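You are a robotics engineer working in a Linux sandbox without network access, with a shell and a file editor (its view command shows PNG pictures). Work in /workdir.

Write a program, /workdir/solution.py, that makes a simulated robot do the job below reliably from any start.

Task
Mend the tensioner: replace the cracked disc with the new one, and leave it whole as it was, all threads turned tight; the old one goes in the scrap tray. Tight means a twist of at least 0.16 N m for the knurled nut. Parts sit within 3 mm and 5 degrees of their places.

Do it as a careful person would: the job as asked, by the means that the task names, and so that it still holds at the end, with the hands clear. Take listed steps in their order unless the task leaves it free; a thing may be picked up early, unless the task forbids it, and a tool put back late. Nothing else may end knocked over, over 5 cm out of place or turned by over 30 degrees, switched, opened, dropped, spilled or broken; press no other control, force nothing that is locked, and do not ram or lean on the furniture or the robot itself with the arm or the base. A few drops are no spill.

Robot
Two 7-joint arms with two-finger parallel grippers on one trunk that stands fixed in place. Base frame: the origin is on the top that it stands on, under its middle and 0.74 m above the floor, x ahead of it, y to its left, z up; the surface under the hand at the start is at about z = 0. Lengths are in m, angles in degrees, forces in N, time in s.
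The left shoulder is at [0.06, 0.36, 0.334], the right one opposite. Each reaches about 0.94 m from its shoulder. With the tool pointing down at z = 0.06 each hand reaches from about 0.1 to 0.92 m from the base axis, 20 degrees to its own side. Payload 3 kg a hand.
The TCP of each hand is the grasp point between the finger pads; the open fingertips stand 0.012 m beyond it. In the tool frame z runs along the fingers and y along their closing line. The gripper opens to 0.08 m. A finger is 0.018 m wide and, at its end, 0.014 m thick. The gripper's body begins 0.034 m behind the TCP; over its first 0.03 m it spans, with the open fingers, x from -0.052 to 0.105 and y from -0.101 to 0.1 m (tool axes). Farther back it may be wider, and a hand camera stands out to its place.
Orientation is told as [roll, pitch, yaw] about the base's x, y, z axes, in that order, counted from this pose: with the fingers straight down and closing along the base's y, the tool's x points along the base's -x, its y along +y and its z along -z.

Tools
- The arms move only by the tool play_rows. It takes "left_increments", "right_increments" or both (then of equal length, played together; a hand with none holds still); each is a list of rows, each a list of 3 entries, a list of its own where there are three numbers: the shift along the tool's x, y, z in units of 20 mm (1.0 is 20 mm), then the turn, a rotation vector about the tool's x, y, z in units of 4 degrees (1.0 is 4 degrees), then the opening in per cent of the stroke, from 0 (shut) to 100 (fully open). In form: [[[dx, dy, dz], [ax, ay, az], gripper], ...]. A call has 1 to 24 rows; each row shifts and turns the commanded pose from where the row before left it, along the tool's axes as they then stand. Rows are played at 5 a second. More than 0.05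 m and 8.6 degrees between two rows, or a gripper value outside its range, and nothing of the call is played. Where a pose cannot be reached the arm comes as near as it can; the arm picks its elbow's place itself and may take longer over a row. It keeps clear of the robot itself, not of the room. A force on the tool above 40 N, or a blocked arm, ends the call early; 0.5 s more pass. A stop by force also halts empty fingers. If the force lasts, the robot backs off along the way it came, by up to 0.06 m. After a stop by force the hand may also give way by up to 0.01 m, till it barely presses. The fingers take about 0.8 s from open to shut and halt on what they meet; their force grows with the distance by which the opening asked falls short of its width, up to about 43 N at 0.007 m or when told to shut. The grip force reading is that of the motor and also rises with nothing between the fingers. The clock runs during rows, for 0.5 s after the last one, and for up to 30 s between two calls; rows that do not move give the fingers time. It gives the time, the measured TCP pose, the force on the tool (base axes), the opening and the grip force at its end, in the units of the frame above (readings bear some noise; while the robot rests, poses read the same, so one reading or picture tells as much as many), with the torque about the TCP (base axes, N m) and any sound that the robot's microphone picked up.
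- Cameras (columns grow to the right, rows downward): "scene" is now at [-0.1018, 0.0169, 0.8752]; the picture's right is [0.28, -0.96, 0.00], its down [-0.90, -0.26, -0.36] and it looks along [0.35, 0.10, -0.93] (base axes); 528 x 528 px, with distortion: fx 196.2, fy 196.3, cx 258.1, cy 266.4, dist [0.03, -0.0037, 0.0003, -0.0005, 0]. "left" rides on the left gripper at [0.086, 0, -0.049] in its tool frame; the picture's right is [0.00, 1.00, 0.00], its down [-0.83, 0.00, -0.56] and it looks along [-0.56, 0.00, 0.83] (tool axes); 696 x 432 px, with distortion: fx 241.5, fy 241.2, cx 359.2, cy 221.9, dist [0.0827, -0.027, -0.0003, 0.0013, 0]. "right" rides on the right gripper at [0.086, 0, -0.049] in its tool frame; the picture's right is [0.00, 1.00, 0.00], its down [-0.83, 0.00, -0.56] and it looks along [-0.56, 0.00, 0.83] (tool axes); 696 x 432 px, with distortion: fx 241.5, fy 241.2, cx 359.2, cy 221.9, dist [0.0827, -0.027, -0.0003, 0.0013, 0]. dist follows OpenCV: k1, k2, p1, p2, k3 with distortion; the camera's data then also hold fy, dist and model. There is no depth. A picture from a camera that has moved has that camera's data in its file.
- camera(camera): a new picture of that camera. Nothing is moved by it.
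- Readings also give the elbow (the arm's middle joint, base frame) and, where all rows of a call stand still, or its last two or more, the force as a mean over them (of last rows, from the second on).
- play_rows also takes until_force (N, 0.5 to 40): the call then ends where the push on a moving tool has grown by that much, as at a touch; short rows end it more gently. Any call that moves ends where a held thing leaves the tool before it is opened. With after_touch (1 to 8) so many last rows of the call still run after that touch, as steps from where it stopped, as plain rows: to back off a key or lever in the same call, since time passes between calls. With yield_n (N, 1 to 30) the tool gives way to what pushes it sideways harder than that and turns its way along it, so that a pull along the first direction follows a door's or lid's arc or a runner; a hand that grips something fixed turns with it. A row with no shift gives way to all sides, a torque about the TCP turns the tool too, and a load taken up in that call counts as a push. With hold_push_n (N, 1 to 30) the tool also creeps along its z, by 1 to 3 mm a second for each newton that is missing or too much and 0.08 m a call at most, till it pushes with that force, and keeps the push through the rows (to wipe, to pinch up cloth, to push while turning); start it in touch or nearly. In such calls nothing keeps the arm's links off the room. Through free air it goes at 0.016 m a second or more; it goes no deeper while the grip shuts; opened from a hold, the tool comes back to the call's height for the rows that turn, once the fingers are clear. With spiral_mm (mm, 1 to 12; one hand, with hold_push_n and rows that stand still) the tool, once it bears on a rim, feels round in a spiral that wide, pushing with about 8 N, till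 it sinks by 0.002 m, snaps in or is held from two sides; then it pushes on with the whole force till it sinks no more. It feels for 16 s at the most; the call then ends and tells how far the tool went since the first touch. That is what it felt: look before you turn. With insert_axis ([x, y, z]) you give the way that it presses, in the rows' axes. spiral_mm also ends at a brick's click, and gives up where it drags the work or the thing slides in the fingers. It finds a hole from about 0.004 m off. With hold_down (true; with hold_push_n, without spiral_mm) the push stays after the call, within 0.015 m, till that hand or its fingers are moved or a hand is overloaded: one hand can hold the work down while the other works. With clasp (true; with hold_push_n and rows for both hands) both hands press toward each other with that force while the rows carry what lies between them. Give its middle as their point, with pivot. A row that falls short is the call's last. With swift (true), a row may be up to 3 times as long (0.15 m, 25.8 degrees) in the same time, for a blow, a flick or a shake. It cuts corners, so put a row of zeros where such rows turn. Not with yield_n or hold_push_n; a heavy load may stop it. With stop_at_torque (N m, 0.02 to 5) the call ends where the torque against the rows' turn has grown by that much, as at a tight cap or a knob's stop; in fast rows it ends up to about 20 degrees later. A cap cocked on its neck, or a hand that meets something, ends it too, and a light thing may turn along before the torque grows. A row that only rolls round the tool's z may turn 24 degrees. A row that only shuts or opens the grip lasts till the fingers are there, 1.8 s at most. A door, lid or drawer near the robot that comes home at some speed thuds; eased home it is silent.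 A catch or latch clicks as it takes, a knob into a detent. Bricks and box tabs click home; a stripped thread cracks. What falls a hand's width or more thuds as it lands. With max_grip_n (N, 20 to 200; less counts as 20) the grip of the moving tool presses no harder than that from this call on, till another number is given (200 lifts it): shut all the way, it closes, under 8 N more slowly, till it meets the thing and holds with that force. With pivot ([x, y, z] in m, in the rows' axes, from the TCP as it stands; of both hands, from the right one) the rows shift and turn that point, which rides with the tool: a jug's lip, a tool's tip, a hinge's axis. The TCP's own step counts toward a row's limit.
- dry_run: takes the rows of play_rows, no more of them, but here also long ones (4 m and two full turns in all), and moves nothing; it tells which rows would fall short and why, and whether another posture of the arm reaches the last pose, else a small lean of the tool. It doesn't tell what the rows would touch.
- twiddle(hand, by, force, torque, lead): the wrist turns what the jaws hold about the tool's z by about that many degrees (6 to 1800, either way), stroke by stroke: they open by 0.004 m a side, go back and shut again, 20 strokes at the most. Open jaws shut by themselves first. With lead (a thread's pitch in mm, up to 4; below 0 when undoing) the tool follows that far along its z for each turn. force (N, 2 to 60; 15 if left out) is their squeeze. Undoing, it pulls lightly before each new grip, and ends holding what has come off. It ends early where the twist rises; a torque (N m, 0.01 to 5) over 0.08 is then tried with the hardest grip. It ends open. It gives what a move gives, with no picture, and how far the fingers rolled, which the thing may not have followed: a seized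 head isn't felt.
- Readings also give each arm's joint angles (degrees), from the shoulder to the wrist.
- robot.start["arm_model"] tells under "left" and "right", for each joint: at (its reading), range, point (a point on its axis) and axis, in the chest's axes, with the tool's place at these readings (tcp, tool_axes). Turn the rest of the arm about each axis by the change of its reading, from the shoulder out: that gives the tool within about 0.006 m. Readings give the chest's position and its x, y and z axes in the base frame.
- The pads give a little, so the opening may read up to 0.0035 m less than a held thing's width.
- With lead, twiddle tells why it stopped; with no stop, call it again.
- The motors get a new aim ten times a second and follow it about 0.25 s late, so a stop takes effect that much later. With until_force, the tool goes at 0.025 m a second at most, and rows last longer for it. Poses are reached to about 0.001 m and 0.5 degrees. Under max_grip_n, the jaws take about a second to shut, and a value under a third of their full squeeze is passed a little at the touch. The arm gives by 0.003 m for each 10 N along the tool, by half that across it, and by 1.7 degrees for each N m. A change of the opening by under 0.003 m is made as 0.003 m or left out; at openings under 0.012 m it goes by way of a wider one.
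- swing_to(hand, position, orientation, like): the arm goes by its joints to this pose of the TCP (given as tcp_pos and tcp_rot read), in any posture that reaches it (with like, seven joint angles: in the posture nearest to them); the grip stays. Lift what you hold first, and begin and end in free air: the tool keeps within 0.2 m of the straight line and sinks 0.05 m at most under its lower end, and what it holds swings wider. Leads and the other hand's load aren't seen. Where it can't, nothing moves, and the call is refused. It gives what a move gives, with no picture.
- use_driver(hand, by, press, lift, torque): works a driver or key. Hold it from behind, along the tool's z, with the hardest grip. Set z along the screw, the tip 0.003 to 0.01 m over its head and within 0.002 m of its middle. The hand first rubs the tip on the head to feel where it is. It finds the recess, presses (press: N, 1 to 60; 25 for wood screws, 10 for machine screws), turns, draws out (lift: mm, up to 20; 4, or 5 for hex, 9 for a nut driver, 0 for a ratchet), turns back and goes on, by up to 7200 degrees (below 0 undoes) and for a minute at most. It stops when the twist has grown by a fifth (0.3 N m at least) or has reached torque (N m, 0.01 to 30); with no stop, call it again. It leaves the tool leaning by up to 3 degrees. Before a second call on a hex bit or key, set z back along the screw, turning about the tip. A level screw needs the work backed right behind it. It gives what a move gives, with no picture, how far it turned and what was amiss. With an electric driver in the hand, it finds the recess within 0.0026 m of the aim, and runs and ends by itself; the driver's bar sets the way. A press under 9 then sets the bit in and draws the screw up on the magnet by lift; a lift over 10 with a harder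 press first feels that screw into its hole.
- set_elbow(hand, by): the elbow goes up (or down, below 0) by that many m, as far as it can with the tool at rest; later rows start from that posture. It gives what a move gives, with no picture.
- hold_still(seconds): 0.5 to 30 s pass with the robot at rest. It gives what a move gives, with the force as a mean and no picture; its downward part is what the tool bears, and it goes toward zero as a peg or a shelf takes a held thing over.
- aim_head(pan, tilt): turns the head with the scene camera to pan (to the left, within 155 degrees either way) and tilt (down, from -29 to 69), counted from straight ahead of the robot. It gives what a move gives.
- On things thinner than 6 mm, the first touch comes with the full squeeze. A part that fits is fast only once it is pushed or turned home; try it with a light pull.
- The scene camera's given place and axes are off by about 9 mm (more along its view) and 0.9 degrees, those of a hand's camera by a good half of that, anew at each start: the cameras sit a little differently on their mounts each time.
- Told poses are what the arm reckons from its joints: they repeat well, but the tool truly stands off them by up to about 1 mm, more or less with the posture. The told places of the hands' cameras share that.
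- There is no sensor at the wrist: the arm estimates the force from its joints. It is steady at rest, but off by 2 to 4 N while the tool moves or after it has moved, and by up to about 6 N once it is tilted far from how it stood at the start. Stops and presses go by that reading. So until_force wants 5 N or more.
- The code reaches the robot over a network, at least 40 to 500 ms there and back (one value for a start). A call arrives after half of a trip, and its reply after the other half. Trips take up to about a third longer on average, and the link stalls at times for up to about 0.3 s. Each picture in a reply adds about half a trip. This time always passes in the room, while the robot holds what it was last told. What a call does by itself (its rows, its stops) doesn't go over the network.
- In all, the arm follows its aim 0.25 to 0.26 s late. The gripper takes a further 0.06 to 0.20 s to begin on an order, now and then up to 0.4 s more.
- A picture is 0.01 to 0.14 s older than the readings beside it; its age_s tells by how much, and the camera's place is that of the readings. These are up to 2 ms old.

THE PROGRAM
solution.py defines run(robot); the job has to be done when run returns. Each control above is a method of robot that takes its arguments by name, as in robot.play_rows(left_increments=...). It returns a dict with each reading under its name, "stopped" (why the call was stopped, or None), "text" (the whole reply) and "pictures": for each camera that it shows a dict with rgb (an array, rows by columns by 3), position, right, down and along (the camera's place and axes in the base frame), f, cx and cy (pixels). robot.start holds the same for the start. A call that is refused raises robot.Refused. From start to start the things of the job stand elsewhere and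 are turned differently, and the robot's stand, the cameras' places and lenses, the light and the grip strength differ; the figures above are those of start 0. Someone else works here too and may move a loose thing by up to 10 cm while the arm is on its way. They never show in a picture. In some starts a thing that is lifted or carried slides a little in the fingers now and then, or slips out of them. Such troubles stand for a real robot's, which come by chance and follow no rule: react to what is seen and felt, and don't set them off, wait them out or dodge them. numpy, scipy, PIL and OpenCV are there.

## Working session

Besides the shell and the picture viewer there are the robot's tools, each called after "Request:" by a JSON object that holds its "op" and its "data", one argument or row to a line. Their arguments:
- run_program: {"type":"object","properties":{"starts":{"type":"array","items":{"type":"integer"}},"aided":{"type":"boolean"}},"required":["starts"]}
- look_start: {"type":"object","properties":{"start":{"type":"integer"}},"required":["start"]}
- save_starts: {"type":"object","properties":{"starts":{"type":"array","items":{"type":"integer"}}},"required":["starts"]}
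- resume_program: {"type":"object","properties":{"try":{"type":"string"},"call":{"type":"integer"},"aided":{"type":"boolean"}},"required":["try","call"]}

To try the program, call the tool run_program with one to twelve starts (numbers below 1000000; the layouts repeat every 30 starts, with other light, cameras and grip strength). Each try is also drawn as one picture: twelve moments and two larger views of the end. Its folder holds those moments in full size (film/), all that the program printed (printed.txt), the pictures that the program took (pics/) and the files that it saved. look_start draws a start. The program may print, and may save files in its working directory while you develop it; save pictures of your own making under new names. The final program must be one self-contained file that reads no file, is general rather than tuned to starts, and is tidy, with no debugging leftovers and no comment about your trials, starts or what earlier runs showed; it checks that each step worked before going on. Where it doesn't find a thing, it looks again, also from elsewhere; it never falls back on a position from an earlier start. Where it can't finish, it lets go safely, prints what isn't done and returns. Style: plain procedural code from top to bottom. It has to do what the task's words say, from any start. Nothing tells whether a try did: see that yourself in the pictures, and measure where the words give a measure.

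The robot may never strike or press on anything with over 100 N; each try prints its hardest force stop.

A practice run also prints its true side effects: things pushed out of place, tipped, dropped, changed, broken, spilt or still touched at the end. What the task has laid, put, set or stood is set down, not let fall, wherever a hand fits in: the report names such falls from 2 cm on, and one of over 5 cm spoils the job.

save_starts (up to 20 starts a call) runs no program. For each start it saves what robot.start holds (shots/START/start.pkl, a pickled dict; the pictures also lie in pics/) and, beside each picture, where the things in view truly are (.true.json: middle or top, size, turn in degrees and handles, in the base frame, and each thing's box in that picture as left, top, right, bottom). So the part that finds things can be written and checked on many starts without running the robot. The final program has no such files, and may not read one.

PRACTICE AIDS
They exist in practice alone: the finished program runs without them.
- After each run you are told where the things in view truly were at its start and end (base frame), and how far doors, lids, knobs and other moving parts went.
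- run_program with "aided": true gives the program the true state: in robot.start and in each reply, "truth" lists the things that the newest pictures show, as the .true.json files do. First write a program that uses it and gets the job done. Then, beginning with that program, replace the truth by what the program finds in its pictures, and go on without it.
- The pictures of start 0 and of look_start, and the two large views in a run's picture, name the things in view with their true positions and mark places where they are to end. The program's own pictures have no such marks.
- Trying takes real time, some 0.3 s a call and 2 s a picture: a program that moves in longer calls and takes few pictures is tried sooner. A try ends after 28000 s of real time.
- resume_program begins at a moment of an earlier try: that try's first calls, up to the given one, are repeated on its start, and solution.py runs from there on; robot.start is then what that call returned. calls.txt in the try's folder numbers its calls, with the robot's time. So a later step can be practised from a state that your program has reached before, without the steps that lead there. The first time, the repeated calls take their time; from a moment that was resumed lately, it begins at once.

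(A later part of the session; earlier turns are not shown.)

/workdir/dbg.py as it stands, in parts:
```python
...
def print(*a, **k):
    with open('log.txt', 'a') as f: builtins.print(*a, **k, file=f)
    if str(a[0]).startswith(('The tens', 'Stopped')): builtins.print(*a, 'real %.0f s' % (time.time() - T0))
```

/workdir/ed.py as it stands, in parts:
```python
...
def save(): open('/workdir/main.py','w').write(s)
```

```bash
cd /workdir && sed -n 420,860p main.py
```

```text
    points, _, normals = seen_outline(view, solids, pose)
    steps = np.arange(-reach, reach + 1e-6, 0.001)
    shifts = np.array([(x, y, 0) for x in steps for y in steps])
    pixels = project(view, placed(points, pose) + shifts[:, None])
    sharpness = np.nan_to_num(np.linalg.norm(sample(view, pixels + normals) - sample(view, pixels - normals), axis=2))
    return pose + upright(shifts[np.argmax((sharpness / (sharpness + 20)).mean(1))])


def search(view, solids, pose, reach, slack, depth=0.0):
    """The best match and its pose, within reach of the given one sideways and within depth along the line of sight."""
    sight = camera_pose(view)[0] - placed(UP * solids[-1].top, pose)
    starts = [pose + upright(d * sight / np.linalg.norm(sight)) for d in np.arange(-depth, depth + 1e-6, 0.003)]
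    starts = [best_shift(view, solids, start, reach) for start in starts] + [pose]
    poses = [refine(view, solids, start, slack) for start in starts]
    return best_of((match(view, solids, pose), pose) for pose in poses)


def fit_flat(view, name, spot, reach):
    """The best match and pose of a part that lies on one of its faces near this spot; only the nut's two differ."""
    leans = (0, 180) if name == 'nut' else (0,)
    return best_of(search(view, PARTS[name].solids, resting(name, spot, lean), reach, SIDEWAYS) for lean in leans)


def fit_mount(views, solids, poses):
    """The correction of the camera's mount under which all views agree on one place of the thing, and that place."""
    scale = np.array([0.005] * 3 + [0.01] * 3 + [0.005] * 2)
    values = np.r_[views[0].fix, np.mean(poses, axis=0)[:2]] / scale

    def adopt(guess):
        for view in views:
            view.fix = (guess * scale)[:6]
        return upright(at((guess * scale)[6:], 0))

    def errors(guess):
        pose = adopt(guess)
        return np.concatenate([misfit(edges, pose) * edges.weights for edges in found] + [0.5 * guess[:6]])

    for reach in (3, 2.5, 2):
        found = [find_edges(view, solids, pose, reach) for view, pose in zip(views, poses)]
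        values = least_squares(errors, values, loss='soft_l1', f_scale=0.4).x
        poses = [adopt(values)] * len(views)
    return views[0].fix, poses[0]


# ---------------------------------------------------------------- finding things on the table

def top_view(view, z, step):
    """A grid over the table at height z, and the logarithm of the colours seen there."""
    grid = np.stack(np.meshgrid(np.arange(0.03, 0.72, step), np.arange(-0.56, 0.56, step), [z], indexing='ij'), -1)[:, :, 0]
    return grid, np.log(sample(view, project(view, grid)) + 6)


def table_colour(view):
    grid, colours = top_view(view, 0.0, 0.008)
    return np.nanmedian(colours[(grid[..., 0] < 0.41) & (np.abs(grid[..., 1]) < 0.4)], axis=0)


def tints(colours, table):
    """How much redder and how much yellower than the table these colours are."""
    colours = np.nan_to_num(colours - table)
    return colours[..., 0] - colours[..., 1], colours[..., 1] - colours[..., 2]


def ramp(values, low, high):
    return np.clip((values - low) / (high - low), 0, 1).astype(np.float32)


def slab_axes(angle):
    return np.array([[math.cos(angle), math.sin(angle)], [-math.sin(angle), math.cos(angle)]])


def outside(name, place, points):
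    """How far points lie outside the flat thing at (x, y, angle); below zero, inside it."""
    local = np.abs((np.asarray(points)[..., :2] - place[:2]) @ slab_axes(place[2]).T)
    return (local - np.array(SLABS[name][:2]) / 2).max(-1)


def find_slab(view, table, name):
    """The place (x, y, angle) of the red base, the wooden board or the tray's rim with bare table round it, or None."""
    grid, colours = top_view(view, SLABS[name].rim, MAP_STEP)
    red, yellow = tints(colours, table)
    unwanted = ramp(red + yellow, 0.07, 0.15)
    if name == 'base':
        wanted, band, margin = ramp(red, 0.15, 0.45) * ramp(yellow, 0.35, 0.2), (-0.02, 0), (0.002, 0.02)
    elif name == 'board':
        wanted, band, margin = ramp(yellow, 0.1, 0.25) * (red < 0.45), (-0.04, 0), (0.002, 0.02)
    else:
        sharp = ramp(np.nan_to_num(np.hypot(*np.gradient(colours.mean(2)))), 0.02, 0.12)
        wanted, band, margin = sharp * ramp(red + yellow, 0.4, 0.2), (-0.004, 0.003), (0.014, 0.024)
        unwanted = np.maximum(unwanted, sharp)
    offsets = np.stack(np.meshgrid(*[np.arange(-75, 76) * MAP_STEP] * 2, indexing='ij'), -1)

    def best_at(angle):
        distance = outside(name, np.array([0, 0, angle]), offsets)
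        on, around = [(low < distance) & (distance < high) for low, high in (band, margin)]
        score = cv2.filter2D(wanted, -1, on / on.sum()) - cv2.filter2D(unwanted, -1, around / around.sum())
        cell = np.unravel_index(np.argmax(score), score.shape)
        return float(score[cell]), (*grid[cell][:2], angle)

    rough = max(best_at(angle) for angle in np.radians(np.arange(0, 180, 6)))[1][2]
    score, place = max(best_at(rough + change) for change in np.radians(np.arange(-4, 5)))
    print('   slab', name, '%.2f' % score, np.round(place, 3))  # DEBUG
    return np.array(place) if score > 0.35 else None


def find_walls(view, table, slabs):
    """Points (x, y, radius, top) on the leaflet and on whatever else is large, coloured and none of the flat things."""
    grid, colours = top_view(view, 0.0, MAP_STEP)
    wall = sum(tints(cv2.GaussianBlur(colours, (0, 0), 1), table)) > 0.1
    for name, place in slabs.items():
        wall &= outside(name, place, grid) > 0.014
    wall = cv2.morphologyEx(wall.astype(np.uint8), cv2.MORPH_CLOSE, np.ones((5, 5)))
    wall = cv2.morphologyEx(wall, cv2.MORPH_OPEN, np.ones((29, 29))) > 0
    top = np.minimum(0.02 + np.cumsum(wall, axis=0) * MAP_STEP / LEAFLET_LEAN, 0.28)
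    return np.dstack([grid[..., :2], np.full(wall.shape, 0.008), top])[::6, ::6][wall[::6, ::6]]


def peaks(grid, values, least, width):
    """The grid's points at which the values are the highest within a square of so many cells; the highest first."""
    tops = (values > least) & (values == cv2.dilate(values, np.ones((width, width))))
    return list(grid[tops][np.argsort(-values[tops])])


def find_bores(view):
    """Points, a part's height over the table, that are darker than a ring all round them."""
    grid, colours = top_view(view, 0.016, 0.001)
    grey = cv2.blur(np.nan_to_num(colours.mean(2), nan=0.0), (4, 4))
    ring = cv2.circle(np.zeros((19, 19), np.uint8), (9, 9), 9, 1)
    return peaks(grid, np.where(grey > 1, cv2.erode(grey, ring) - grey, 0), 0.08, 15)


def find_changes(view, before):
    """Points, a part's height over the table, where something has come or gone between two views from one place."""
    grid, now = top_view(view, 0.016, MAP_STEP)
    then = top_view(before, 0.016, MAP_STEP)[1]
    now, then = [cv2.GaussianBlur(np.nan_to_num(colours), (0, 0), 0.7) for colours in (now, then + np.nanmedian(now - then))]
    beyond = np.maximum(now - cv2.dilate(then, np.ones((3, 3))), cv2.erode(then, np.ones((3, 3))) - now)
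    return peaks(grid, cv2.GaussianBlur(np.linalg.norm(np.maximum(beyond, 0), axis=2), (0, 0), 3), 0.2, 15)


def has_colour(view, table, name, pose):
    """Whether the thing at this pose is as much warmer in colour than the table as that part is."""
    part = PARTS[name]
    inside = [share * part.radius * round_about(part.radius) + UP * part.height / 2 for share in (0.5, 0.65, 0.8)]
    colours = np.nan_to_num(sample(view, project(view, placed(np.vstack(inside), pose))[None]))[0]
    return part.warmth[0] < np.median(sum(tints(np.log(colours + 6), table))) < part.warmth[1]


def floor_under(job, xy):
    """The spot on the table, or on the flat thing that stands there, under this place."""
    return at(xy, max([0.0] + [SLABS[name].floor for name, place in job.slabs.items() if outside(name, place, xy) < 0.002]))


def on_sight_line(view, point, z):
    """The point at height z that the view shows in the same pixel as the given one."""
    eye = camera_pose(view)[0]
    return eye + (point - eye) * (eye[2] - z) / (eye[2] - point[2])


def is_open(job, view, name, spot):
    """Whether this part could be seen at a spot: not too far aside, nor behind the post, the leaflet, an arm or a part."""
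    others = [(place, PARTS[other].radius) for other, place in job.places.items() if other != name]
    others += [(arm.shoulder, 0.13) for arm in job.arms] + [(point, 0.01 + point[3] / 4) for point in job.walls]
    return (apart(spot, view.tcp) < 1.3 * view.tcp[2] and all(apart(spot, place) > radius for place, radius in others)
            and all(apart(on_sight_line(view, spot, z), job.slabs['base']) > 0.012 for z in np.linspace(0.04, 0.09, 6)))


def find_flat(job, view, name, bores):
    """The pose of a part that lies flat and has one of these bores, or None."""
    best, found = GOOD_MATCH, None
    for bore in [bore for bore in bores if is_open(job, view, name, bore)][:20]:
        floor = floor_under(job, bore)[2]
        spot = at(on_sight_line(view, bore, floor + PARTS[name].height), floor)
        fits = {other: fit_flat(view, other, spot, 0.002) for other in {name, 'nut', 'new disc'}}
        score, pose = fits[name]
        if score > best and score >= best_of(fits.values())[0] and has_colour(view, job.arm.table, name, pose):
            best, found = score, pose
    print('   find', name, len(bores), '%.2f' % best, found if found is None else np.round(found[:3] * 1000, 1), found is not None and round(lean_of(found)))  # DEBUG
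    return found


def fit_askew(job, view, name, spot):
    """The best match and pose of a part that leans on something at this spot, or stands on its rim."""
    def fit(place, lean, bearing, reach):
        lowest = place - PARTS[name].radius * axes((0, lean, bearing))[:, 0]
        start = resting(name, at(place, floor_under(job, lowest)[2]), lean, bearing)
        score, pose = search(view, PARTS[name].solids, start, reach, TILTING)
        likely = has_colour(view, job.arm.table, name, pose) and is_open(job, view, name, middle(name, pose))
        return score * likely, pose

    fits = [fit(spot, lean, bearing, 0.022) for lean in (20, 40, 65, 90, 140) for bearing in range(0, 360, 30)]
    for _, pose in sorted(fits, key=lambda fit: -fit[0])[:4]:
        fits += [fit(middle(name, pose), abs(lean_of(pose) + more), bearing_of(pose) + aside, 0.006)
                 for more in (-14, 0, 14) for aside in (-14, 0, 14)]
    print('   askew', name, ['%.2f/%.0f' % (f[0], lean_of(f[1])) for f in sorted(fits, key=lambda f: -f[0])[:3]])  # DEBUG
    return best_of(fits)


def find_near(job, view, name, spot):
    """The pose of a part that lies flat anywhere near this spot, or askew right at it; else None."""
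    flat = find_flat(job, view, name, find_bores(view))
    to_beat = 0.12 + (GOOD_MATCH if flat is None else match(view, PARTS[name].solids, flat))
    score, askew = fit_askew(job, view, name, spot) if to_beat < 0.87 else (0.0, None)
    return askew if score > to_beat else flat


def find_far(job, view, name, ruled_out):
    """The spot where a part seems to lie in a view from high up, or None. Only a change can be a part that was lost."""
    def untried(points):
        return [point for point in points if all(apart(point, place) > 0.018 for place in ruled_out)]

    bores, changes, before = find_bores(view), [], job.arm.first_view
    if before and apart(view.tcp, before.tcp) < 0.01:
        changes = find_changes(view, before)
        bores = [bore for bore in bores if any(apart(bore, change) < 0.025 for change in changes)]
    pose = find_flat(job, view, name, untried(bores))
    if pose is not None:
        return floor_under(job, pose)
    changes = [point for point in changes if point[0] < FINGERS_SEEN_AT and is_open(job, view, name, point)]
    print('   changes', [np.round(p[:2] * 1000).tolist() for p in changes[:5]])  # DEBUG
    return next((floor_under(job, point) for point in untried(changes[:4])), None)


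def read_post(job, view, name):
    """Measure the post anew. Tells whether it is there, and the height of the part's foot if that sits on it."""
    feet = [None, *np.arange(PARTS[name].home, POST_TOP, 0.0015)]
    fits = [(*search(view, stack(name, foot), upright(at(job.slabs['base'], 0)), 0.01, SIDEWAYS), foot) for foot in feet]
    score, pose, foot = best_of(fits)
    print('   post', name, '%.2f' % score, np.round(pose[:2] * 1000, 1), foot and round(foot, 4), 'bare %.2f home %.2f' % (fits[0][0], fits[1][0]))  # DEBUG
    if score < FAIR_MATCH:
        return False, None
    job.slabs['base'][:2] = pose[:2]
    if foot is not None:
        foot = refine(view, PARTS[name].solids[-1:], upright(at(pose, foot)), (0, 0, 0.002, 0, 0))[2]
        print('      foot %.4f' % foot)  # DEBUG
    return True, foot


def read_grip(arm, view):
    """The pose of the held part, or None if it sits too far askew to be made out."""
    name, foot = arm.held, view.tcp - UP * arm.grip
    score, pose = search(view, PARTS[name].solids, upright(foot), 0.005, ANY_WAY, 0.006)
    print('   free grip', np.round((pose[:3] - view.tcp) * 1000, 1), 'expected %.1f' % (-1000 * arm.grip))  # DEBUG
    if abs(pose[2] - foot[2]) < 0.002:  # it hasn't slid, and the height at which it was gripped is the surer figure
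        top = UP * PARTS[name].height
        pose[:3] = on_sight_line(view, pose[:3] + top, (foot + top)[2]) - top
    print('   grip', name, '%.2f' % score, np.round((pose[:3] - view.tcp) * 1000, 1), np.round(np.degrees(pose[3:]), 1))  # DEBUG
    return pose if score > GOOD_MATCH else None


def read_table(job, view):
    """Note where the flat things and the leaflet stand; returns the names of the flat things that the view shows."""
    job.arm.table = table_colour(view)
    found = {name: find_slab(view, job.arm.table, name) for name in SLABS}
    found = {name: place for name, place in found.items() if place is not None}
    job.slabs.update(found)
    job.walls = find_walls(view, job.arm.table, job.slabs)
    return set(found)


def survey(job, wanted, ruled_out=()):
    """Look over the table from one high place after another till all these things are seen; returns the last view."""
    arm, missing = job.arm, set(wanted)
    rise(arm, 0.22)
    if not arm.held:
        arm.gap = 0.08
    for place in SURVEY_PLACES:
        if not move(arm, place, (0, SURVEY_PITCH, 0)):
            swing(arm, READY)
            move(arm, place, (0, SURVEY_PITCH, 0))
        view = look(arm)
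        missing -= read_table(job, view)
        for name in missing & set(PARTS):
            spot = find_far(job, view, name, ruled_out) if 'base' in job.slabs else None
            if spot is not None:
                job.places[name] = spot
                missing.remove(name)
        arm.first_view = arm.first_view or view
        if not missing:
            return view
    return None


def find_again(job, *names):
    view = survey(job, names)
    if view is None:
        raise Trouble('could not find the ' + ' and the '.join(names))
    return view


# ---------------------------------------------------------------- room for the hand

def obstacles(job, name, pos):
    """What the hand has to miss when it goes to pos for this part, as (x, y, radius, top)."""
    def on(slab, points, radius, top):
        place = job.slabs.get(slab)
        return [] if place is None else [(*xy, radius, top) for xy in place[:2] + np.array(points) @ slab_axes(place[2])]

    def rim(slab):
        edge = [(a, b) for a in np.linspace(-0.5, 0.5, 17) for b in np.linspace(-0.5, 0.5, 17) if 0.5 in (abs(a), abs(b))]
        return on(slab, np.array(edge) * SLABS[slab][:2], 0.002, SLABS[slab].rim)

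    things = rim('base') + rim('board') + rim('tray')
    things += on('base', [(a, b) for a in (-0.06, 0.06) for b in (-0.003, 0.003)], 0.004, 0.053)  # the yarn guides
    things += on('board', [(a, b) for a in (-0.042, 0.042) for b in (-0.042, 0.042)], 0.004, 0.016)  # its pegs
    if apart(pos, job.slabs['base']) > 0.01:
        things += on('base', [(0, 0)], SHAFT_RADIUS, POST_TOP)
        for other in job.on_post - {name} | {'seat'}:
            things += on('base', [(0, 0)], PARTS[other].radius, PARTS[other].home + PARTS[other].height)
    things += [(*foot[:2], PARTS[other].radius, foot[2] + PARTS[other].height)
               for other, foot in job.places.items() if other != name]
    return np.vstack([things, job.walls])


def space(things, point):
    return (np.linalg.norm(things[:, :2] - point[:2], axis=1) - things[:, 2]).min()


def open_gap(name):
    return 2 * PARTS[name].radius + 0.012


def grip_point(name, foot, ang):
    """Where the TCP goes for a part with its foot here; it is higher for pitched fingers, which stand on a corner."""
    return foot + UP * (PARTS[name].grip + 0.01 * abs(axes(ang)[2, 0]))


def clearance(things, name, foot, ang, shut=False):
    """How freely the fingers and the gripper's body stand at a part with its foot here: 1 is ample, below 0 they touch."""
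    pos, frame, half_gap = grip_point(name, foot, ang), axes(ang), 0.0 if shut else open_gap(name) / 2
    if abs(ang[1]) > 5:  # pitched fingers sweep over more on their way down than they cover in the end
        things = np.vstack([things - (0, 0, 0, higher) for higher in np.arange(0, 0.07, 0.012)])
    x, y, z = np.transpose((things[:, [0, 1, 3]] - pos) @ frame)
    over = things[:, 2] * abs(frame[2, 0]) - z

    def room(x0, x1, y0, y1, bottom):
        dx, dy = np.maximum(x0 - x, x - x1), np.maximum(y0 - abs(y), abs(y) - y1)
        beside = np.hypot(np.maximum(dx, 0), np.maximum(dy, 0)) + np.minimum(np.maximum(dx, dy), 0)
        return np.maximum(beside - things[:, 2], 6 * (bottom - over)).min()

    fingers = room(-0.009, 0.009, half_gap - 0.006, half_gap + 0.014 + 0.6 * np.clip(over + 0.012, 0, 0.046), -0.012)
    body = [min(room(x0, x1, -half, half, bottom), pos[2] + frame[2] @ (x1, 0, -bottom)) for x0, x1, half, bottom in HAND]
    return min(1.0, fingers / 0.012, min(body) / 0.03)


def hover(job, name, foot, pitches=(0,), bearing=None, shut=False):
    """Bring the hand over a place for the part's foot, turned to have the most room down there or across a bearing."""
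    arm, things, to_post = job.arm, obstacles(job, name, foot), job.slabs['base'][:2] - foot[:2]
    beside_post = 0.025 < np.linalg.norm(to_post) < 0.09 and not shut

    def cost(ang):
        frame, room = axes(ang), clearance(things, name, foot, ang, shut)
        hidden = beside_post and frame[:2, 0] @ to_post > 0.65 * np.linalg.norm(to_post)
        at_trunk = max(TRUNK_ROOM - apart(foot - 0.3 * frame[:, 2], (0, 0)), 0)
        drawbacks = max(0.25 - room, 0) + abs(ang[1]) / 100 + 0.6 * hidden + 5 * at_trunk
        return round(drawbacks, 6), not -35 < -arm.side * ang[2] < 185, abs(ang[2]) / 2000 - room

    turns = np.arange(-60.0, 300, 10) if bearing is None else (60 - arm.side * bearing) % 180 + np.array([-60, 120])
    attitudes = sorted(((0, pitch, -arm.side * turn) for pitch in pitches for turn in turns), key=cost)
    rise(arm)
    for _ in range(2):
        heights = np.clip(arm.pos[2], CARRY_HEIGHT, 0.3), CARRY_HEIGHT, foot[2] + PARTS[name].grip
        for ang in attitudes:
            way = [(at(foot, z), ang) for z in heights]
            if can_reach(arm, way) and move(arm, *way[0]) and (arm.pos[2] < CARRY_HEIGHT + 0.003 or move(arm, *way[1])):
                note(arm, 'hover %s clear %.2f' % (name, clearance(things, name, foot, ang, shut)))  # DEBUG
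                return
        swing(arm, READY)
    raise Trouble('the hand could not get over the place of the ' + name)


def use_arm(job, arm):
    if job.arm is not arm:
        if job.arm:
            swing(job.arm, ASIDE)
        job.arm = arm
        swing(arm, READY)


def choose_arm(job, start, end):
    """Change arms if the way between two places runs too near the working one's shoulder, or too far from it."""
    def ease(arm):
        spans = [apart(point, arm.shoulder) for point in np.linspace(start[:2], end[:2], 9)]
        return min(min(spans) - EASY_REACH[0], EASY_REACH[1] - max(spans))

    if ease(job.arm) < 0:
        use_arm(job, max(job.arms, key=ease))


def free_spot(job, name):
    """A place on the bare table, near the tensioner and handy for both arms, to put a part down."""
    things = obstacles(job, name, np.zeros(3))

    def cost(spot):
        room = min(space(things, spot), *[outside(slab, place, spot) for slab, place in job.slabs.items()])
        cramp = 1 - clearance(things, name, spot, (0, 0, 0))
        too_near = max(0.33 - min(apart(spot, arm.shoulder) for arm in job.arms), 0)
        return apart(spot, job.slabs['base']) + 20 * max(0.055 - room, 0) + 0.3 * cramp + 5 * too_near

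    return min((at((x, y), 0) for x in np.arange(0.14, 0.45, 0.015) for y in np.arange(-0.3, 0.3, 0.015)), key=cost)


# ---------------------------------------------------------------- the steps of the job

def calibrate(job):
    """Find how the working hand's camera sits on its mount, by viewing the whole tensioner from several sides."""
    arm, solids = job.arm, stack('nut', PARTS['nut'].home)
    for _ in range(4):
        overview = find_again(job, 'base', 'tray', 'new disc')
        post = at(job.slabs['base'], 0)
        outward = post[:2] - arm.shoulder
        stand = arm.shoulder + outward * max((TOO_NEAR + 0.01) / np.linalg.norm(outward), 1)
        hover(job, 'nut', at(stand, PARTS['nut'].home))
        low, high = wrist_range(arm)
        views = []
        for yaw in (high, (low + high) / 2, low)[::-arm.side]:
            roll_to(arm, yaw)
            views.append(look(arm))
        roll_to(arm, np.clip(-arm.side * 60, low, high))
        move(arm, arm.pos + axes(arm.ang) @ (-0.05, 0.02, -0.02))
        views.append(look(arm))
        fix, pose = fit_mount(views, solids, [search(view, solids, upright(post), 0.028, UPRIGHT, 0.015)[1] for view in views])
        print('   calibrated', arm.hand, np.round(fix[:3] * 1000, 1), np.round(np.degrees(fix[3:]), 2), np.round(pose[:2] * 1000, 1), [round(match(view, solids, pose), 2) for view in views])  # DEBUG
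        if min(match(view, solids, pose) for view in views) > GOOD_MATCH + 0.05:
            arm.fix[:] = fix
            read_table(job, overview)
            job.slabs['base'][:2] = pose[:2]
            return
    raise Trouble('the tensioner could not be measured with the %s camera' % arm.hand)


def see_post(job, name):
    """Go over the post, wherever it stands now. Returns the view, and the height of the part's foot if it is on it."""
    for _ in range(5):
        post = at(job.slabs['base'], PARTS[name].home)
        if apart(job.arm.pos, post) > 0.004 or abs(job.arm.pos[2] - CARRY_HEIGHT) > 0.004:
            hover(job, name, post)
        view = look(job.arm)
        there, foot = read_post(job, view, name)
        if not there:
            find_again(job, 'base')
```

```bash
cd /workdir && sed -n 860,1316p main.py; cat dbg.py build.sh lg.sh
```

```text
            find_again(job, 'base')
        elif apart(job.slabs['base'], post) < 0.004:
            return view, foot
    raise Trouble('the post could not be made out')


def locate(job, name, goal):
    """Bring a hand that can also reach the goal over the part, wherever that is now; returns the part's pose."""
    for _ in range(16):
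        if name in job.on_post:
            choose_arm(job, job.slabs['base'], goal)
            foot = see_post(job, name)[1]
            if foot is not None:
                return upright(at(job.slabs['base'], foot))
            job.on_post.remove(name)
        elif name in job.places:
            guess = job.places.pop(name)
            choose_arm(job, guess, goal)
            try:
                hover(job, name, guess, GRIP_PITCHES)
                pose = find_near(job, look(job.arm), name, guess)
            except Trouble:
                pose = None
            if pose is None:
                job.ruled_out.append(guess)
                continue
            job.places[name] = floor_under(job, middle(name, pose))
            if apart(job.places[name], guess) < 0.006:
                return pose
            if apart(job.places[name], guess) > 0.025:
                survey(job, [])
        elif survey(job, [name], job.ruled_out) is None:
            job.on_post.add(name)
            job.ruled_out.clear()
    raise Trouble('could not find the ' + name)


def close_on(arm, name, foot):
    set_gap(arm, 2 * PARTS[name].radius - 0.007)
    rest(arm)
    arm.held = name if grips(arm, name) and reading(arm, 'width') < 2 * PARTS[name].radius + 0.0015 else None
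    arm.grip = reading(arm, 'tcp_pos')[2] - foot
    note(arm, 'closed on ' + name)  # DEBUG
    return arm.held is not None


def release(arm, name):
    arm.held = None
    set_gap(arm, open_gap(name) - 0.003)


def reach_for(arm, name, foot):
    """Lower the open fingers round a part; True if nothing was in the way."""
    pos = grip_point(name, foot, arm.ang)
    set_gap(arm, open_gap(name))
    if not feel(arm, pos, 0.004):
        return False
    settle(arm, pos)
    return True


def grip_foot(name, pose):
    """Where the foot of an upright part would be that is gripped at the same place as this one."""
    return middle(name, pose) - UP * (PARTS[name].grip - 0.004 if is_askew(pose) else PARTS[name].height / 2)


def look_closely(job, name, pose):
    """Measure a loose part once more, from just above it; returns its pose, or None if it isn't there."""
    arm, part, spot = job.arm, PARTS[name], floor_under(job, middle(name, pose))
    things, foot = obstacles(job, name, spot), grip_foot(name, pose)
    over = next((z for z in (0.035, 0.05, 0.065) if clearance(things, name, foot + UP * z, arm.ang) > 0.1), 0.08)
    set_gap(arm, open_gap(name))
    if not move(arm, foot + UP * (part.grip + over), step=0.025):
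        return None
    view = look(arm)
    flat_score, flat = fit_flat(view, name, spot, 0.006)
    score, other = fit_askew(job, view, name, spot) if is_askew(pose) else search(view, part.solids, flat, 0.006, ANY_WAY, 0.012)
    print('   near', name, '%.2f %.2f' % (score, flat_score), np.round(flat[:3] * 1000, 1), round(lean_of(flat)), other is not None and (np.round(other[:3] * 1000, 1), round(lean_of(other))))  # DEBUG
    if score > max(flat_score + 0.1, GOOD_MATCH) and middle(name, other)[2] > part.height / 2 - 0.002:
        if is_askew(other) or abs(other[2] - flat[2]) > 0.004:
            return other
    return flat if flat_score > GOOD_MATCH else None


def confirm(job, name, pose):
    """Look at a loose part closely; one that seems to lie askew has to look the same from the side it is gripped on."""
    first = look_closely(job, name, pose)
    if first is None or not is_askew(first):
        return first
    hover(job, name, grip_foot(name, first), GRIP_PITCHES, bearing_of(first))
    second = look_closely(job, name, first)
    if second is None or not is_askew(second):
        return second
    parallel = abs(tilt(first).apply(UP) @ tilt(second).apply(UP)) > 0.96
    return second if parallel and apart(middle(name, first), middle(name, second)) < 0.01 else None


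def nudge(job, name, pose):
    """Press on a part with the shut fingers, if the hand has room there, and draw it a little way into the open."""
    arm, centre = job.arm, middle(name, pose)
    top, things = 2 * centre[2] - floor_under(job, centre)[2], obstacles(job, name, centre)
    ways, taller = round_about(0.02), things[things[:, 3] > top]
    way = max(0.025 * ways, key=lambda way: sum(space(things, centre + share * way) for share in (0.2, 0.5, 1)))
    spot = max(at(centre, top - 0.002) + 0.005 * ways, key=lambda spot: space(taller, spot))
    hover(job, name, spot, GRIP_PITCHES, shut=True)
    if min(clearance(things, name, spot + share * way, arm.ang, shut=True) for share in (0, 0.5, 1)) < -0.05:
        note(arm, 'no room to nudge')  # DEBUG
        return
    set_gap(arm, 0.0)
    move(arm, spot + UP * 0.03, step=0.02)
    touched = not feel(arm, at(spot, centre[2] + 0.01))
    note(arm, 'nudging %s by %s top %.4f' % (name, np.round(way * 1000), top))  # DEBUG
    if touched and arm.pos[2] < grip_point(name, UP * top, arm.ang)[2]:
        move(arm, arm.pos - UP * 0.0015)
        move(arm, arm.pos + way, step=0.003, until_force=20)
        job.places[name] = floor_under(job, centre + way)
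        note(arm, 'nudged')  # DEBUG
    rise(arm)


def get_round(job, name, pose):
    """Bring the open fingers round a loose part; True if there was room. One that leans may stop them a little short."""
    arm, foot = job.arm, grip_foot(name, pose)
    if clearance(obstacles(job, name, foot), name, foot, arm.ang) < -0.15:
        return False
    move(arm, at(foot, arm.pos[2]))
    if reach_for(arm, name, foot):
        return True
    return is_askew(pose) and arm.pos[2] < foot[2] + PARTS[name].grip + 0.012 and move(arm, arm.pos + UP * 0.002)


def take_loose(job, name, pose):
    """Grip a loose part; True if it is upright in the fingers. Any other is righted or freed, to be taken anew."""
    arm, part = job.arm, PARTS[name]
    pose = confirm(job, name, pose)
    if pose is None:
        job.ruled_out.append(job.places.pop(name))
        return False
    job.places[name] = floor_under(job, middle(name, pose))
    foot = grip_foot(name, pose)
    if not get_round(job, name, pose):
        nudge(job, name, pose)
        return False
    if not close_on(arm, name, foot[2]):
        return False
    outward = at(foot[:2] - job.slabs['base'][:2], 0)
    under_seat = part.radius + PARTS['seat'].radius + 0.003 - np.linalg.norm(outward)
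    if under_seat > 0:
        move(arm, arm.pos + under_seat * outward / np.linalg.norm(outward) + UP * 0.001, step=0.003)

    x, _, z = tilt(pose).apply(UP) @ axes(arm.ang)
    pitch = (math.degrees(math.atan2(x, -z)) + 70) % 180 - 70  # of the hand, at which the part would be level
    if abs(pitch) > ASKEW:
        park(job, name, float(np.clip(pitch, LEAST_PITCH, MOST_PITCH)))
    elif name == 'nut' and z > 0:
        turn_over(job, name)
        park(job, name)
    return arm.held is not None


def turn_over(job, name):
    """Pass the held part to the other hand, which takes it from the far side and so holds it the other way up."""
    giver, taker = sorted(job.arms, key=lambda arm: arm is not job.arm)
    between = 2 * PARTS[name].grip - PARTS[name].height

    def facing(arm, back):
        return MEETING + (0, arm.side * back, 0), (-90 * arm.side, 45 * arm.side, 0)

    swing(giver, READY)
    move(giver, *facing(giver, 0))
    note(giver, 'offers')  # DEBUG
    try:
        taker.gap = open_gap(name)
        move(taker, *facing(taker, between + 0.04))
        feel(taker, facing(taker, between)[0], 0.004)
        rest(giver)
        if close_on(taker, name, taker.pos[2] - PARTS[name].grip):
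            job.arm = taker
    finally:
        idle = giver if job.arm is taker else taker
        release(idle, name)
        move(idle, *facing(idle, 0.15))
        swing(idle, ASIDE)


def turn_nut(arm, foot, degrees):
    """Turn the nut by so many degrees, upward if above zero, in strokes of the wrist; it stays in the fingers."""
    low, high = wrist_range(arm)
    strokes = math.ceil(abs(degrees) / (high - low))
    each = degrees / strokes
    start = low if degrees > 0 else high
    wide, push = open_gap('nut') - 0.003, 0.0 if degrees > 0 else 0.0012
    for i in range(strokes):
        z = min(foot + i * each / 360 * PITCH, THREAD_START) + PARTS['nut'].grip
        arm.gap = 0.0 if i == 0 and foot < PARTS['nut'].home + PITCH else 2 * PARTS['nut'].radius - 0.005
        rows = [row(wide), row(wide, (0, 0, arm.pos[2] - z))] + roll_rows(start - arm.ang[2], wide)
        rows += [row(arm.gap), row(arm.gap, (0, 0, push))] + roll_rows(each, arm.gap)
        done = play(arm, rows, at(arm.pos, z - push), at(arm.ang, start + each))
        if i in (0, strokes - 1): note(arm, 'stroke %d of %d by %.0f' % (i, strokes, each))  # DEBUG
        if not done or not grips(arm, 'nut'):
            return False
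    return True


def unscrew(arm, foot):
    """Run the nut off its thread: in long strokes, or by feel if it sits on the first turn only."""
    to_go = (THREAD_START - foot) / PITCH * 360
    if to_go > 200:
        return turn_nut(arm, foot, to_go + 200)
    roll_to(arm, np.mean(wrist_range(arm)))
    receive(arm, arm.robot.twiddle(hand=arm.hand, by=-720, force=15, lead=-1000 * PITCH))
    note(arm, 'twiddled off')  # DEBUG
    follow_reading(arm)
    return True


def take_from_post(job, name, pose):
    """Grip a part on the post, unscrewing it if it is the nut, and draw it clear; True if it is in the fingers."""
    arm, foot = job.arm, pose[:3]
    if not reach_for(arm, name, foot):
        return False
    if name == 'nut' and not unscrew(arm, foot[2]):
        return False
    if not close_on(arm, name, arm.pos[2] - PARTS[name].grip if name == 'nut' else foot[2]):
        return False
    gripped_at = arm.pos
    if not feel(arm, gripped_at + UP * 0.008):
        move(arm, gripped_at)
        return False
    rise(arm, step=0.012)
    there, left_on = read_post(job, look(arm), name)
    if there and left_on is None:
        return True
    feel(arm, gripped_at)  # what lay under the part has come along with it
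    return False


def pick(job, name, goal):
    for _ in range(12):
        pose = locate(job, name, goal)
        if (take_from_post if name in job.on_post else take_loose)(job, name, pose):
            job.on_post.discard(name)
            job.places.pop(name, None)
            job.ruled_out.clear()
            rise(job.arm)
            return
        release(job.arm, name)
        rise(job.arm)
    raise Trouble('could not take hold of the ' + name)


def set_down(job, name, foot):
    """Lower the held part from over this place, gently at the end, and let go; True if it is then seen to lie there."""
    arm, pos = job.arm, grip_point(name, foot, job.arm.ang)
    move(arm, pos + UP * 0.035, step=0.025)
    if feel(arm, pos + UP * (0.008 if abs(arm.ang[1]) < 5 else 0.02), 0.005):
        feel(arm, pos + UP * 0.002, 0.0015)
    note(arm, 'set down ' + name)  # DEBUG
    release(arm, name)
    rise(arm, pos[2] + 0.06)
    view = look(arm)
    seen = find_flat(job, view, name, find_bores(view))
    job.places[name] = foot if seen is None else floor_under(job, seen)
    return seen is not None and apart(seen, foot) < 0.02


def park(job, name, pitch=0):
    spot = free_spot(job, name)
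    hover(job, name, spot, [pitch])
    set_down(job, name, spot)
    return True


def scrap(job, name):
    for _ in range(4):
        spot = at(job.slabs['tray'], SLABS['tray'].floor)
        hover(job, name, spot)
        place = find_slab(look(job.arm), job.arm.table, 'tray')
        if place is None:
            find_again(job, 'tray')
            continue
        job.slabs['tray'] = place
        if apart(place, spot) < 0.008:
            move(job.arm, at(place, CARRY_HEIGHT))
            return set_down(job, name, at(place, spot[2]))
    raise Trouble('the scrap tray could not be made out')


def circle(arm, radius):
    """Press down a little and go once round a small circle, so that a bore which has caught on an edge drops past it."""
    press = np.array([0, 0, 0.0025])
    ring = [press + radius * np.array([math.cos(a), math.sin(a), 0]) for a in np.linspace(0, 2 * np.pi, 11)]
    steps = np.diff([np.zeros(3), press, *ring, press], axis=0)
    play(arm, [row(arm.gap, step) for step in steps], arm.pos - press, arm.ang)
    note(arm, 'circled %.1f' % (1000 * radius))  # DEBUG


def slide_down(arm, bottom):
    """Lower the held part along the post till the TCP is at this height; True if it got there."""
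    caught_at, radius = math.inf, 0.0
    while True:
        feel(arm, at(arm.pos, bottom - 0.002))
        if arm.pos[2] < bottom + 0.002:
            return True
        radius = 0.0008 if arm.pos[2] < caught_at - 0.002 else radius + 0.0005
        if radius > 0.002:
            return False
        caught_at = min(caught_at, arm.pos[2])
        circle(arm, radius)


def put_on_post(job, name):
    """Slide the held part down the post and let go; True if it is then seen to sit where it should."""
    arm = job.arm
    seat = THREAD_START if name == 'nut' else PARTS[name].home
    if apart(job.slabs['base'], arm.shoulder) < TOO_NEAR:
        return not park(job, name)
    for _ in range(3):
        view, _ = see_post(job, name)
        held = read_grip(arm, view)
        if held is None or lean_of(held) > 8:
            return not park(job, name)
        level = tilt(held).inv() if lean_of(held) > 2 else Rotation.identity()
        tcp_from_foot = level.apply(view.tcp - held[:3])
        roll, pitch, _ = (level * Rotation.from_euler('xyz', arm.ang, degrees=True)).as_euler('xyz', degrees=True)
        above = at(job.slabs['base'], POST_TOP + 0.004) + tcp_from_foot
        move(arm, above, (roll, pitch, arm.ang[2]), step=0.015)
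        settle(arm, above)
        note(arm, 'above post')  # DEBUG
        if slide_down(arm, seat + tcp_from_foot[2]):
            note(arm, 'pressed %s to %.4f' % (name, reading(arm, 'tcp_pos')[2] - tcp_from_foot[2]))  # DEBUG
            release(arm, name)
            job.on_post.add(name)
            move(arm, at(arm.pos, CARRY_HEIGHT), (0, 0, arm.ang[2]), step=0.03)
            foot = see_post(job, name)[1]
            return foot is not None and foot < seat + 0.002
        move(arm, at(arm.pos, above[2]), step=0.012)
        move(arm, at(arm.pos, CARRY_HEIGHT), (0, 0, arm.ang[2]))
    return not park(job, name)


def transfer(job, name, deliver, slab):
    """Take the part from wherever it is and deliver it at or beside that flat thing, beginning anew if it gets away."""
    for _ in range(8):
        try:
            pick(job, name, job.slabs[slab])
            if deliver(job, name):
                return
        except Slipped:
            if apart(job.arm.pos, job.slabs['base']) < 0.06:
                job.on_post.add(name)
            else:
                job.places[name] = floor_under(job, job.arm.pos)
            release(job.arm, name)
    raise Trouble('the %s could not be brought to its place' % name)


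def nip_up(arm, torque):
    """Turn the nut by feel; True if the twist rose to this torque. The arm's estimate is rough, so it gets a bit more."""
    roll_to(arm, np.mean(wrist_range(arm)))
    receive(arm, arm.robot.twiddle(hand=arm.hand, by=480, force=15, torque=torque, lead=1000 * PITCH))
    note(arm, 'twiddled')  # DEBUG
    follow_reading(arm)
    if 'rose to the torque' not in arm.reply['text']:
        return False
    set_gap(arm, 0.0)
    play(arm, roll_rows(-8, arm.gap, 2), arm.pos, arm.ang - UP * 8)
    rest(arm)
    return grips(arm, 'nut')


def tighten(job):
    """Run the nut down in long strokes till it is nearly home, then turn it tight by feel."""
    nut = PARTS['nut']
    torques = [0.22, 0.22, 0.19, 0.19]
    for _ in range(8):
        foot = locate(job, 'nut', job.slabs['base'])[:3]
        arm = job.arm
        if 'nut' not in job.on_post or foot[2] > THREAD_START + 0.002:
            transfer(job, 'nut', put_on_post, 'base')
            continue
        to_go = (min(foot[2], THREAD_START) - nut.home) / PITCH * 360
        tight = False
        if reach_for(arm, 'nut', foot):
            if to_go > 450:
                turn_nut(arm, foot[2], 180 - to_go)
            elif torques:
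                tight = nip_up(arm, torques.pop(0))
        release(arm, 'nut')
        move(arm, at(arm.pos, CARRY_HEIGHT), (0, 0, arm.ang[2]), step=0.03)
        if tight:
            foot = see_post(job, 'nut')[1]
            if foot is not None and foot < nut.home + 0.0015:
                return
    raise Trouble('the nut could not be turned tight')


def is_scrapped(job):
    return outside('tray', job.slabs['tray'], locate(job, 'cracked disc', job.slabs['tray'])) < -0.015


def scrap_cracked_disc(job):
    try:
        transfer(job, 'cracked disc', scrap, 'tray')
    except Trouble:
        if job.arm.held or not is_scrapped(job):  # one that fell into a corner of the tray can't be gripped, nor need it be
            raise


def check_scrap(job):
    if not is_scrapped(job):
        scrap_cracked_disc(job)


def let_go(job):
    """Put down what the hand holds, on the table if it can get there, and open the fingers."""
    arm = job.arm
    try:
        if arm.held:
            park(job, arm.held)
    except (Trouble, Slipped, job.robot.Refused):
        name, arm.held = arm.held, None
        if name:
            feel(arm, at(arm.pos, PARTS[name].grip), 0.003)
    set_gap(arm, min(reading(arm, 'width') + 0.01, 0.08))


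def run(robot):
    job = SimpleNamespace(robot=robot, arms=[new_arm(robot, 'left'), new_arm(robot, 'right')], arm=None,
                          slabs={}, walls=np.zeros((0, 4)), places={}, ruled_out=[],
                          on_post={'cracked disc', 'weight', 'nut'})
    for arm in job.arms:
        move(arm, at(arm.pos, 0.35), (0, 0, 0))
    for arm in sorted(job.arms, key=lambda arm: -arm.side * arm.pos[1]):
        swing(arm, ASIDE)

    steps = [('take the nut off', transfer, 'nut', park, 'base'),
             ('take the weight off', transfer, 'weight', park, 'base'),
             ('put the cracked disc in the scrap tray', scrap_cracked_disc),
             ('fit the new disc', transfer, 'new disc', put_on_post, 'base'),
             ('fit the weight', transfer, 'weight', put_on_post, 'base'),
             ('fit the nut', transfer, 'nut', put_on_post, 'base'),
             ('turn the nut tight', tighten),
             ('check the scrap tray', check_scrap)]
    try:
        for arm in job.arms:
            use_arm(job, arm)
            calibrate(job)
        while steps:
            _, step, *details = steps[0]
            step(job, *details)
            steps.pop(0)
        print('The tensioner is mended, its nut is tight, and the cracked disc lies in the scrap tray.')
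    except (Trouble, robot.Refused) as trouble:
        print('Stopped: %s. Not done: %s.' % (trouble, '; '.join(step[0] for step in steps)))
        let_go(job)
    swing(job.arm, ASIDE)


import pickle, time
T0 = time.time()
COUNT = [0]
def note(arm, tag):
    r = arm.reply
    ex = [l.replace('the force on the tool changed by as much as was asked', 'touch').split('; the commanded')[0][:130] for l in r['text'].split('\n') if l and not l.startswith(('left_', 'right_', 'left j', 'right j', 'chest', 'head', 'clock'))]
    print('%s %s t%.0f/%.0f' % (arm.hand[0], tag, r['clock'], time.time() - T0), np.round(reading(arm, 'tcp_pos') * 1000, 1).tolist(), reading(arm, 'tcp_rot').tolist(), 'w', reading(arm, 'width'), reading(arm, 'grasp_force'), 'F', reading(arm, 'force').tolist(), ex or '')
def dump(arm, picture):
    COUNT[0] += 1
    print('  v%02d t%.0f' % (COUNT[0], arm.reply['clock']), np.round(reading(arm, 'tcp_pos') * 1000).tolist(), round(reading(arm, 'tcp_rot')[2]))
    d = dict(pictures={arm.hand: picture}, truth=arm.reply.get('truth'), hand=arm.hand, fix=arm.fix, table=arm.table, held=arm.held, reading={k: v for k, v in arm.reply.items() if k not in ('pictures', 'truth')})
    pickle.dump(d, open('v%02d_view.pkl' % COUNT[0], 'wb'))
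import builtins
def print(*a, **k):
    with open('log.txt', 'a') as f: builtins.print(*a, **k, file=f)
    if str(a[0]).startswith(('The tens', 'Stopped')): builtins.print(*a, 'real %.0f s' % (time.time() - T0))
#!/bin/bash
cd /workdir
if [ "$1" = final ]; then grep -v '# DEBUG' main.py > solution.py; else cat main.py dbg.py > solution.py; fi
python3 -m py_compile solution.py && wc -l solution.py
#!/bin/bash
# lg.sh run from_pattern nlines
grep -v -E "^   slab|stroke|^ -?[0-9]|swung" runs/$1/log.txt | awk -v p="$2" -v k="${4:-1}" '$0 ~ p {c++} c>=k' | head -${3:-40} | sed -E 's/ F \[[^]]*\]//; s/\(right hand\)|\(left hand\)//; s/\/[0-9]+ \[/ [/; s/array//' | cut -c1-170
```

```bash
cd /workdir && ls runs/037_start50/pics | grep png | tr '\n' ' '; python3 - <<'E'
import glob, json
from PIL import Image, ImageDraw
fs=sorted(glob.glob('runs/037_start50/pics/*.png'))
print(len(fs))
fs=fs[13:]
W,H=348,216
n=len(fs); cols=5
im=Image.new('RGB',(W*cols,H*((n+cols-1)//cols)))
for i,f in enumerate(fs):
    t=Image.open(f).convert('RGB').resize((W,H))
    ImageDraw.Draw(t).text((4,4),f.split('/')[-1],fill=(255,255,0))
    im.paste(t,((i%cols)*W,(i//cols)*H))
im.save('m50.png')
E
```

```text
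000_left.png 000_right.png 000_scene.png 014_left.png 024_left.png 027_left.png 031_left.png 035_left.png 046_right.png 056_right.png 059_right.png 063_right.png 067_right.png 074_right.png 107_right.png 117_right.png 123_right.png 136_right.png 146_right.png 152_right.png 165_right.png 169_right.png 178_right.png 190_left.png 194_left.png 198_left.png 213_left.png 223_left.png 234_right.png 238_right.png 253_right.png 262_right.png 273_left.png 277_left.png 283_left.png 293_right.png 297_right.png 304_right.png 314_left.png 318_left.png 328_left.png 335_left.png 337_left.png 357_left.png 371_left.png 381_right.png 46
```

View /workdir/m50.png

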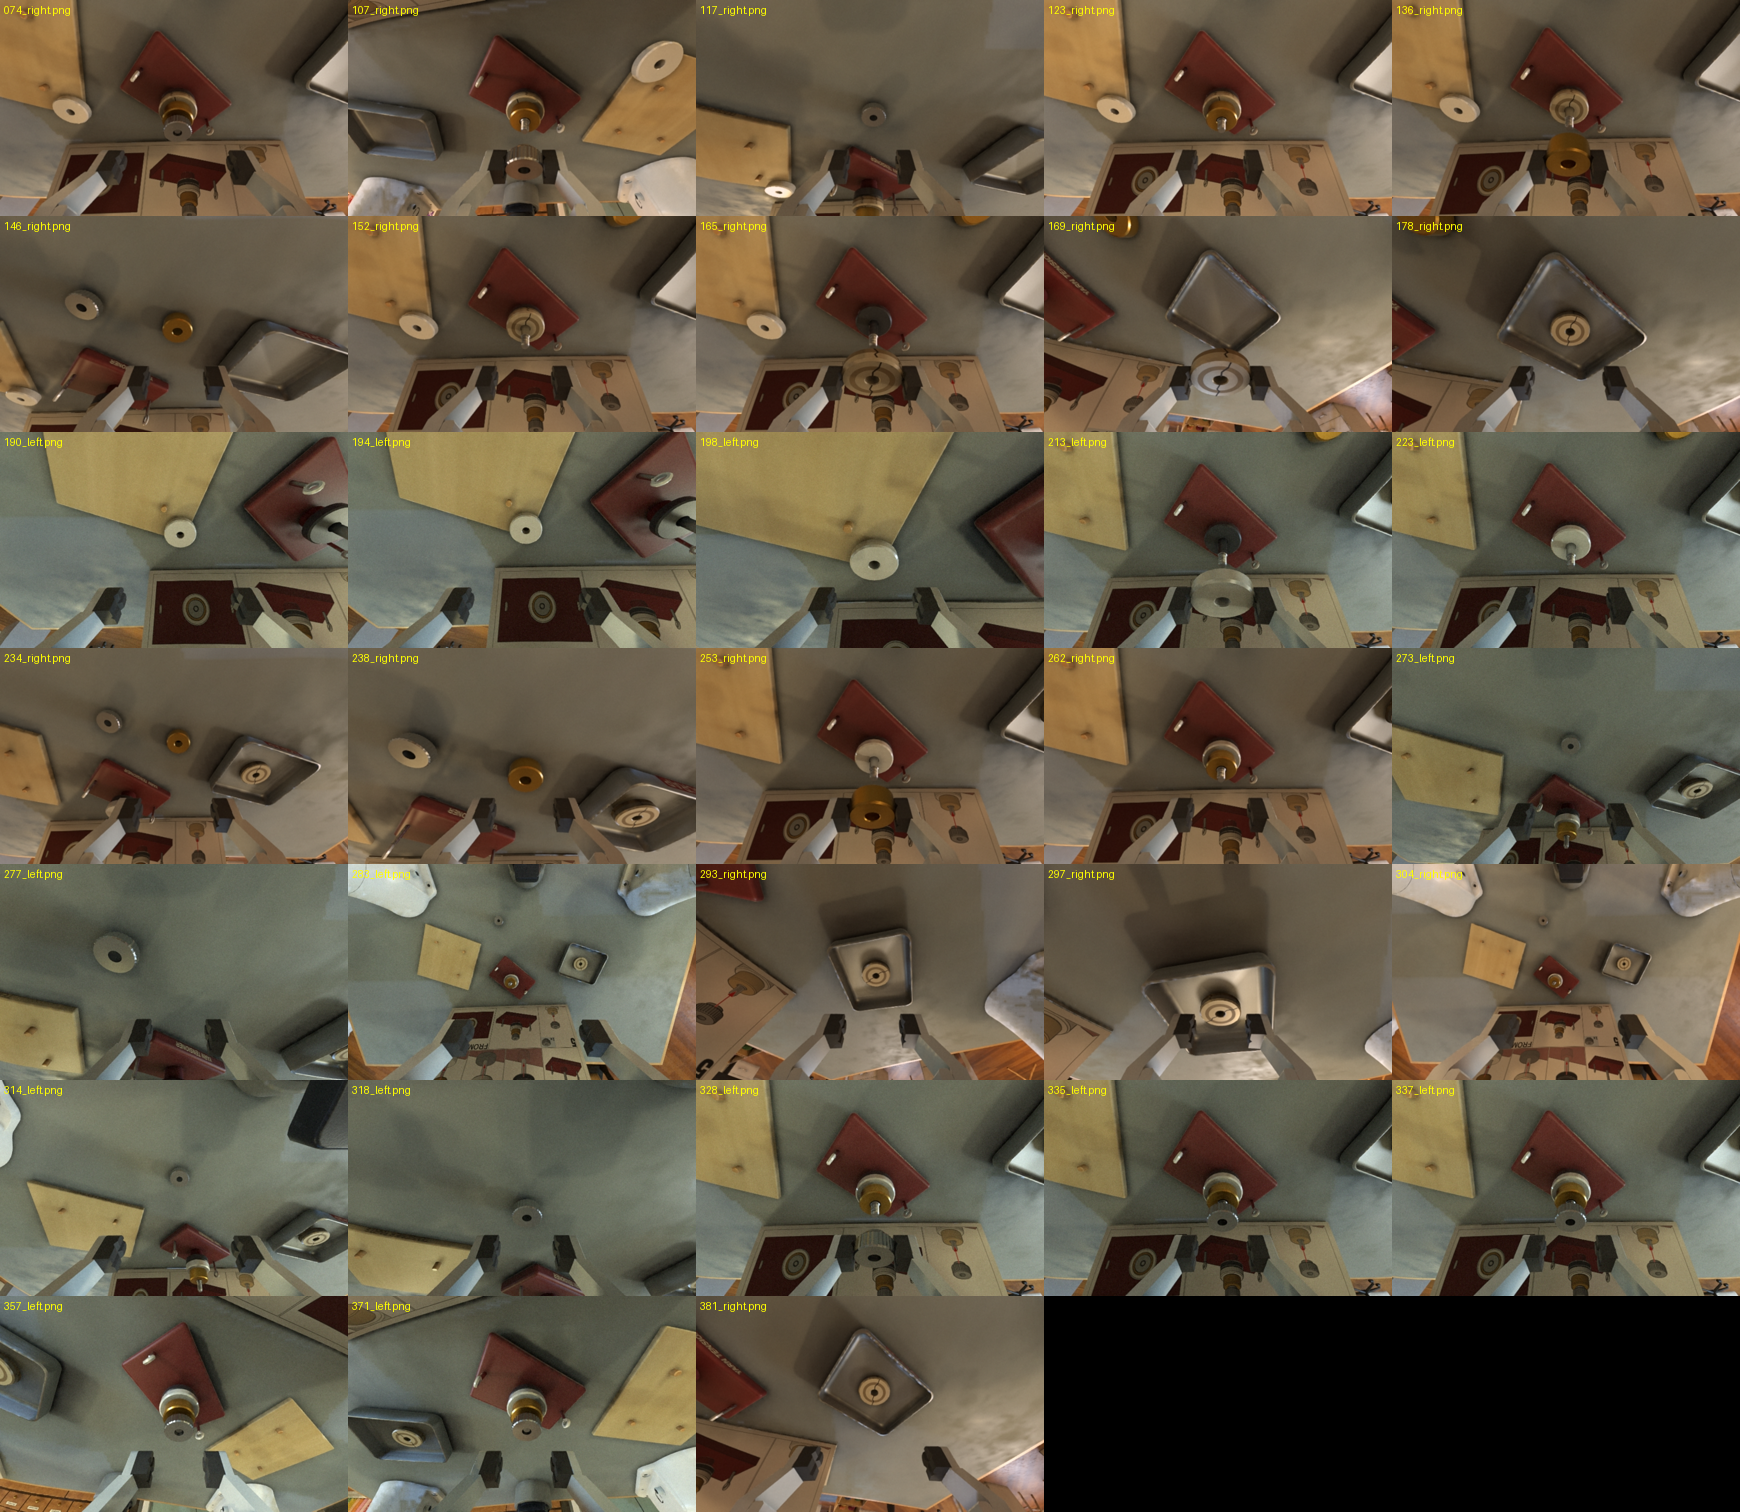

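```bash
cd /workdir && cat > solution.py <<'E'
def run(robot):
    print(robot.start.get('stopped'))
    print(robot.start['text'])
E
```

```text
(no output)
```

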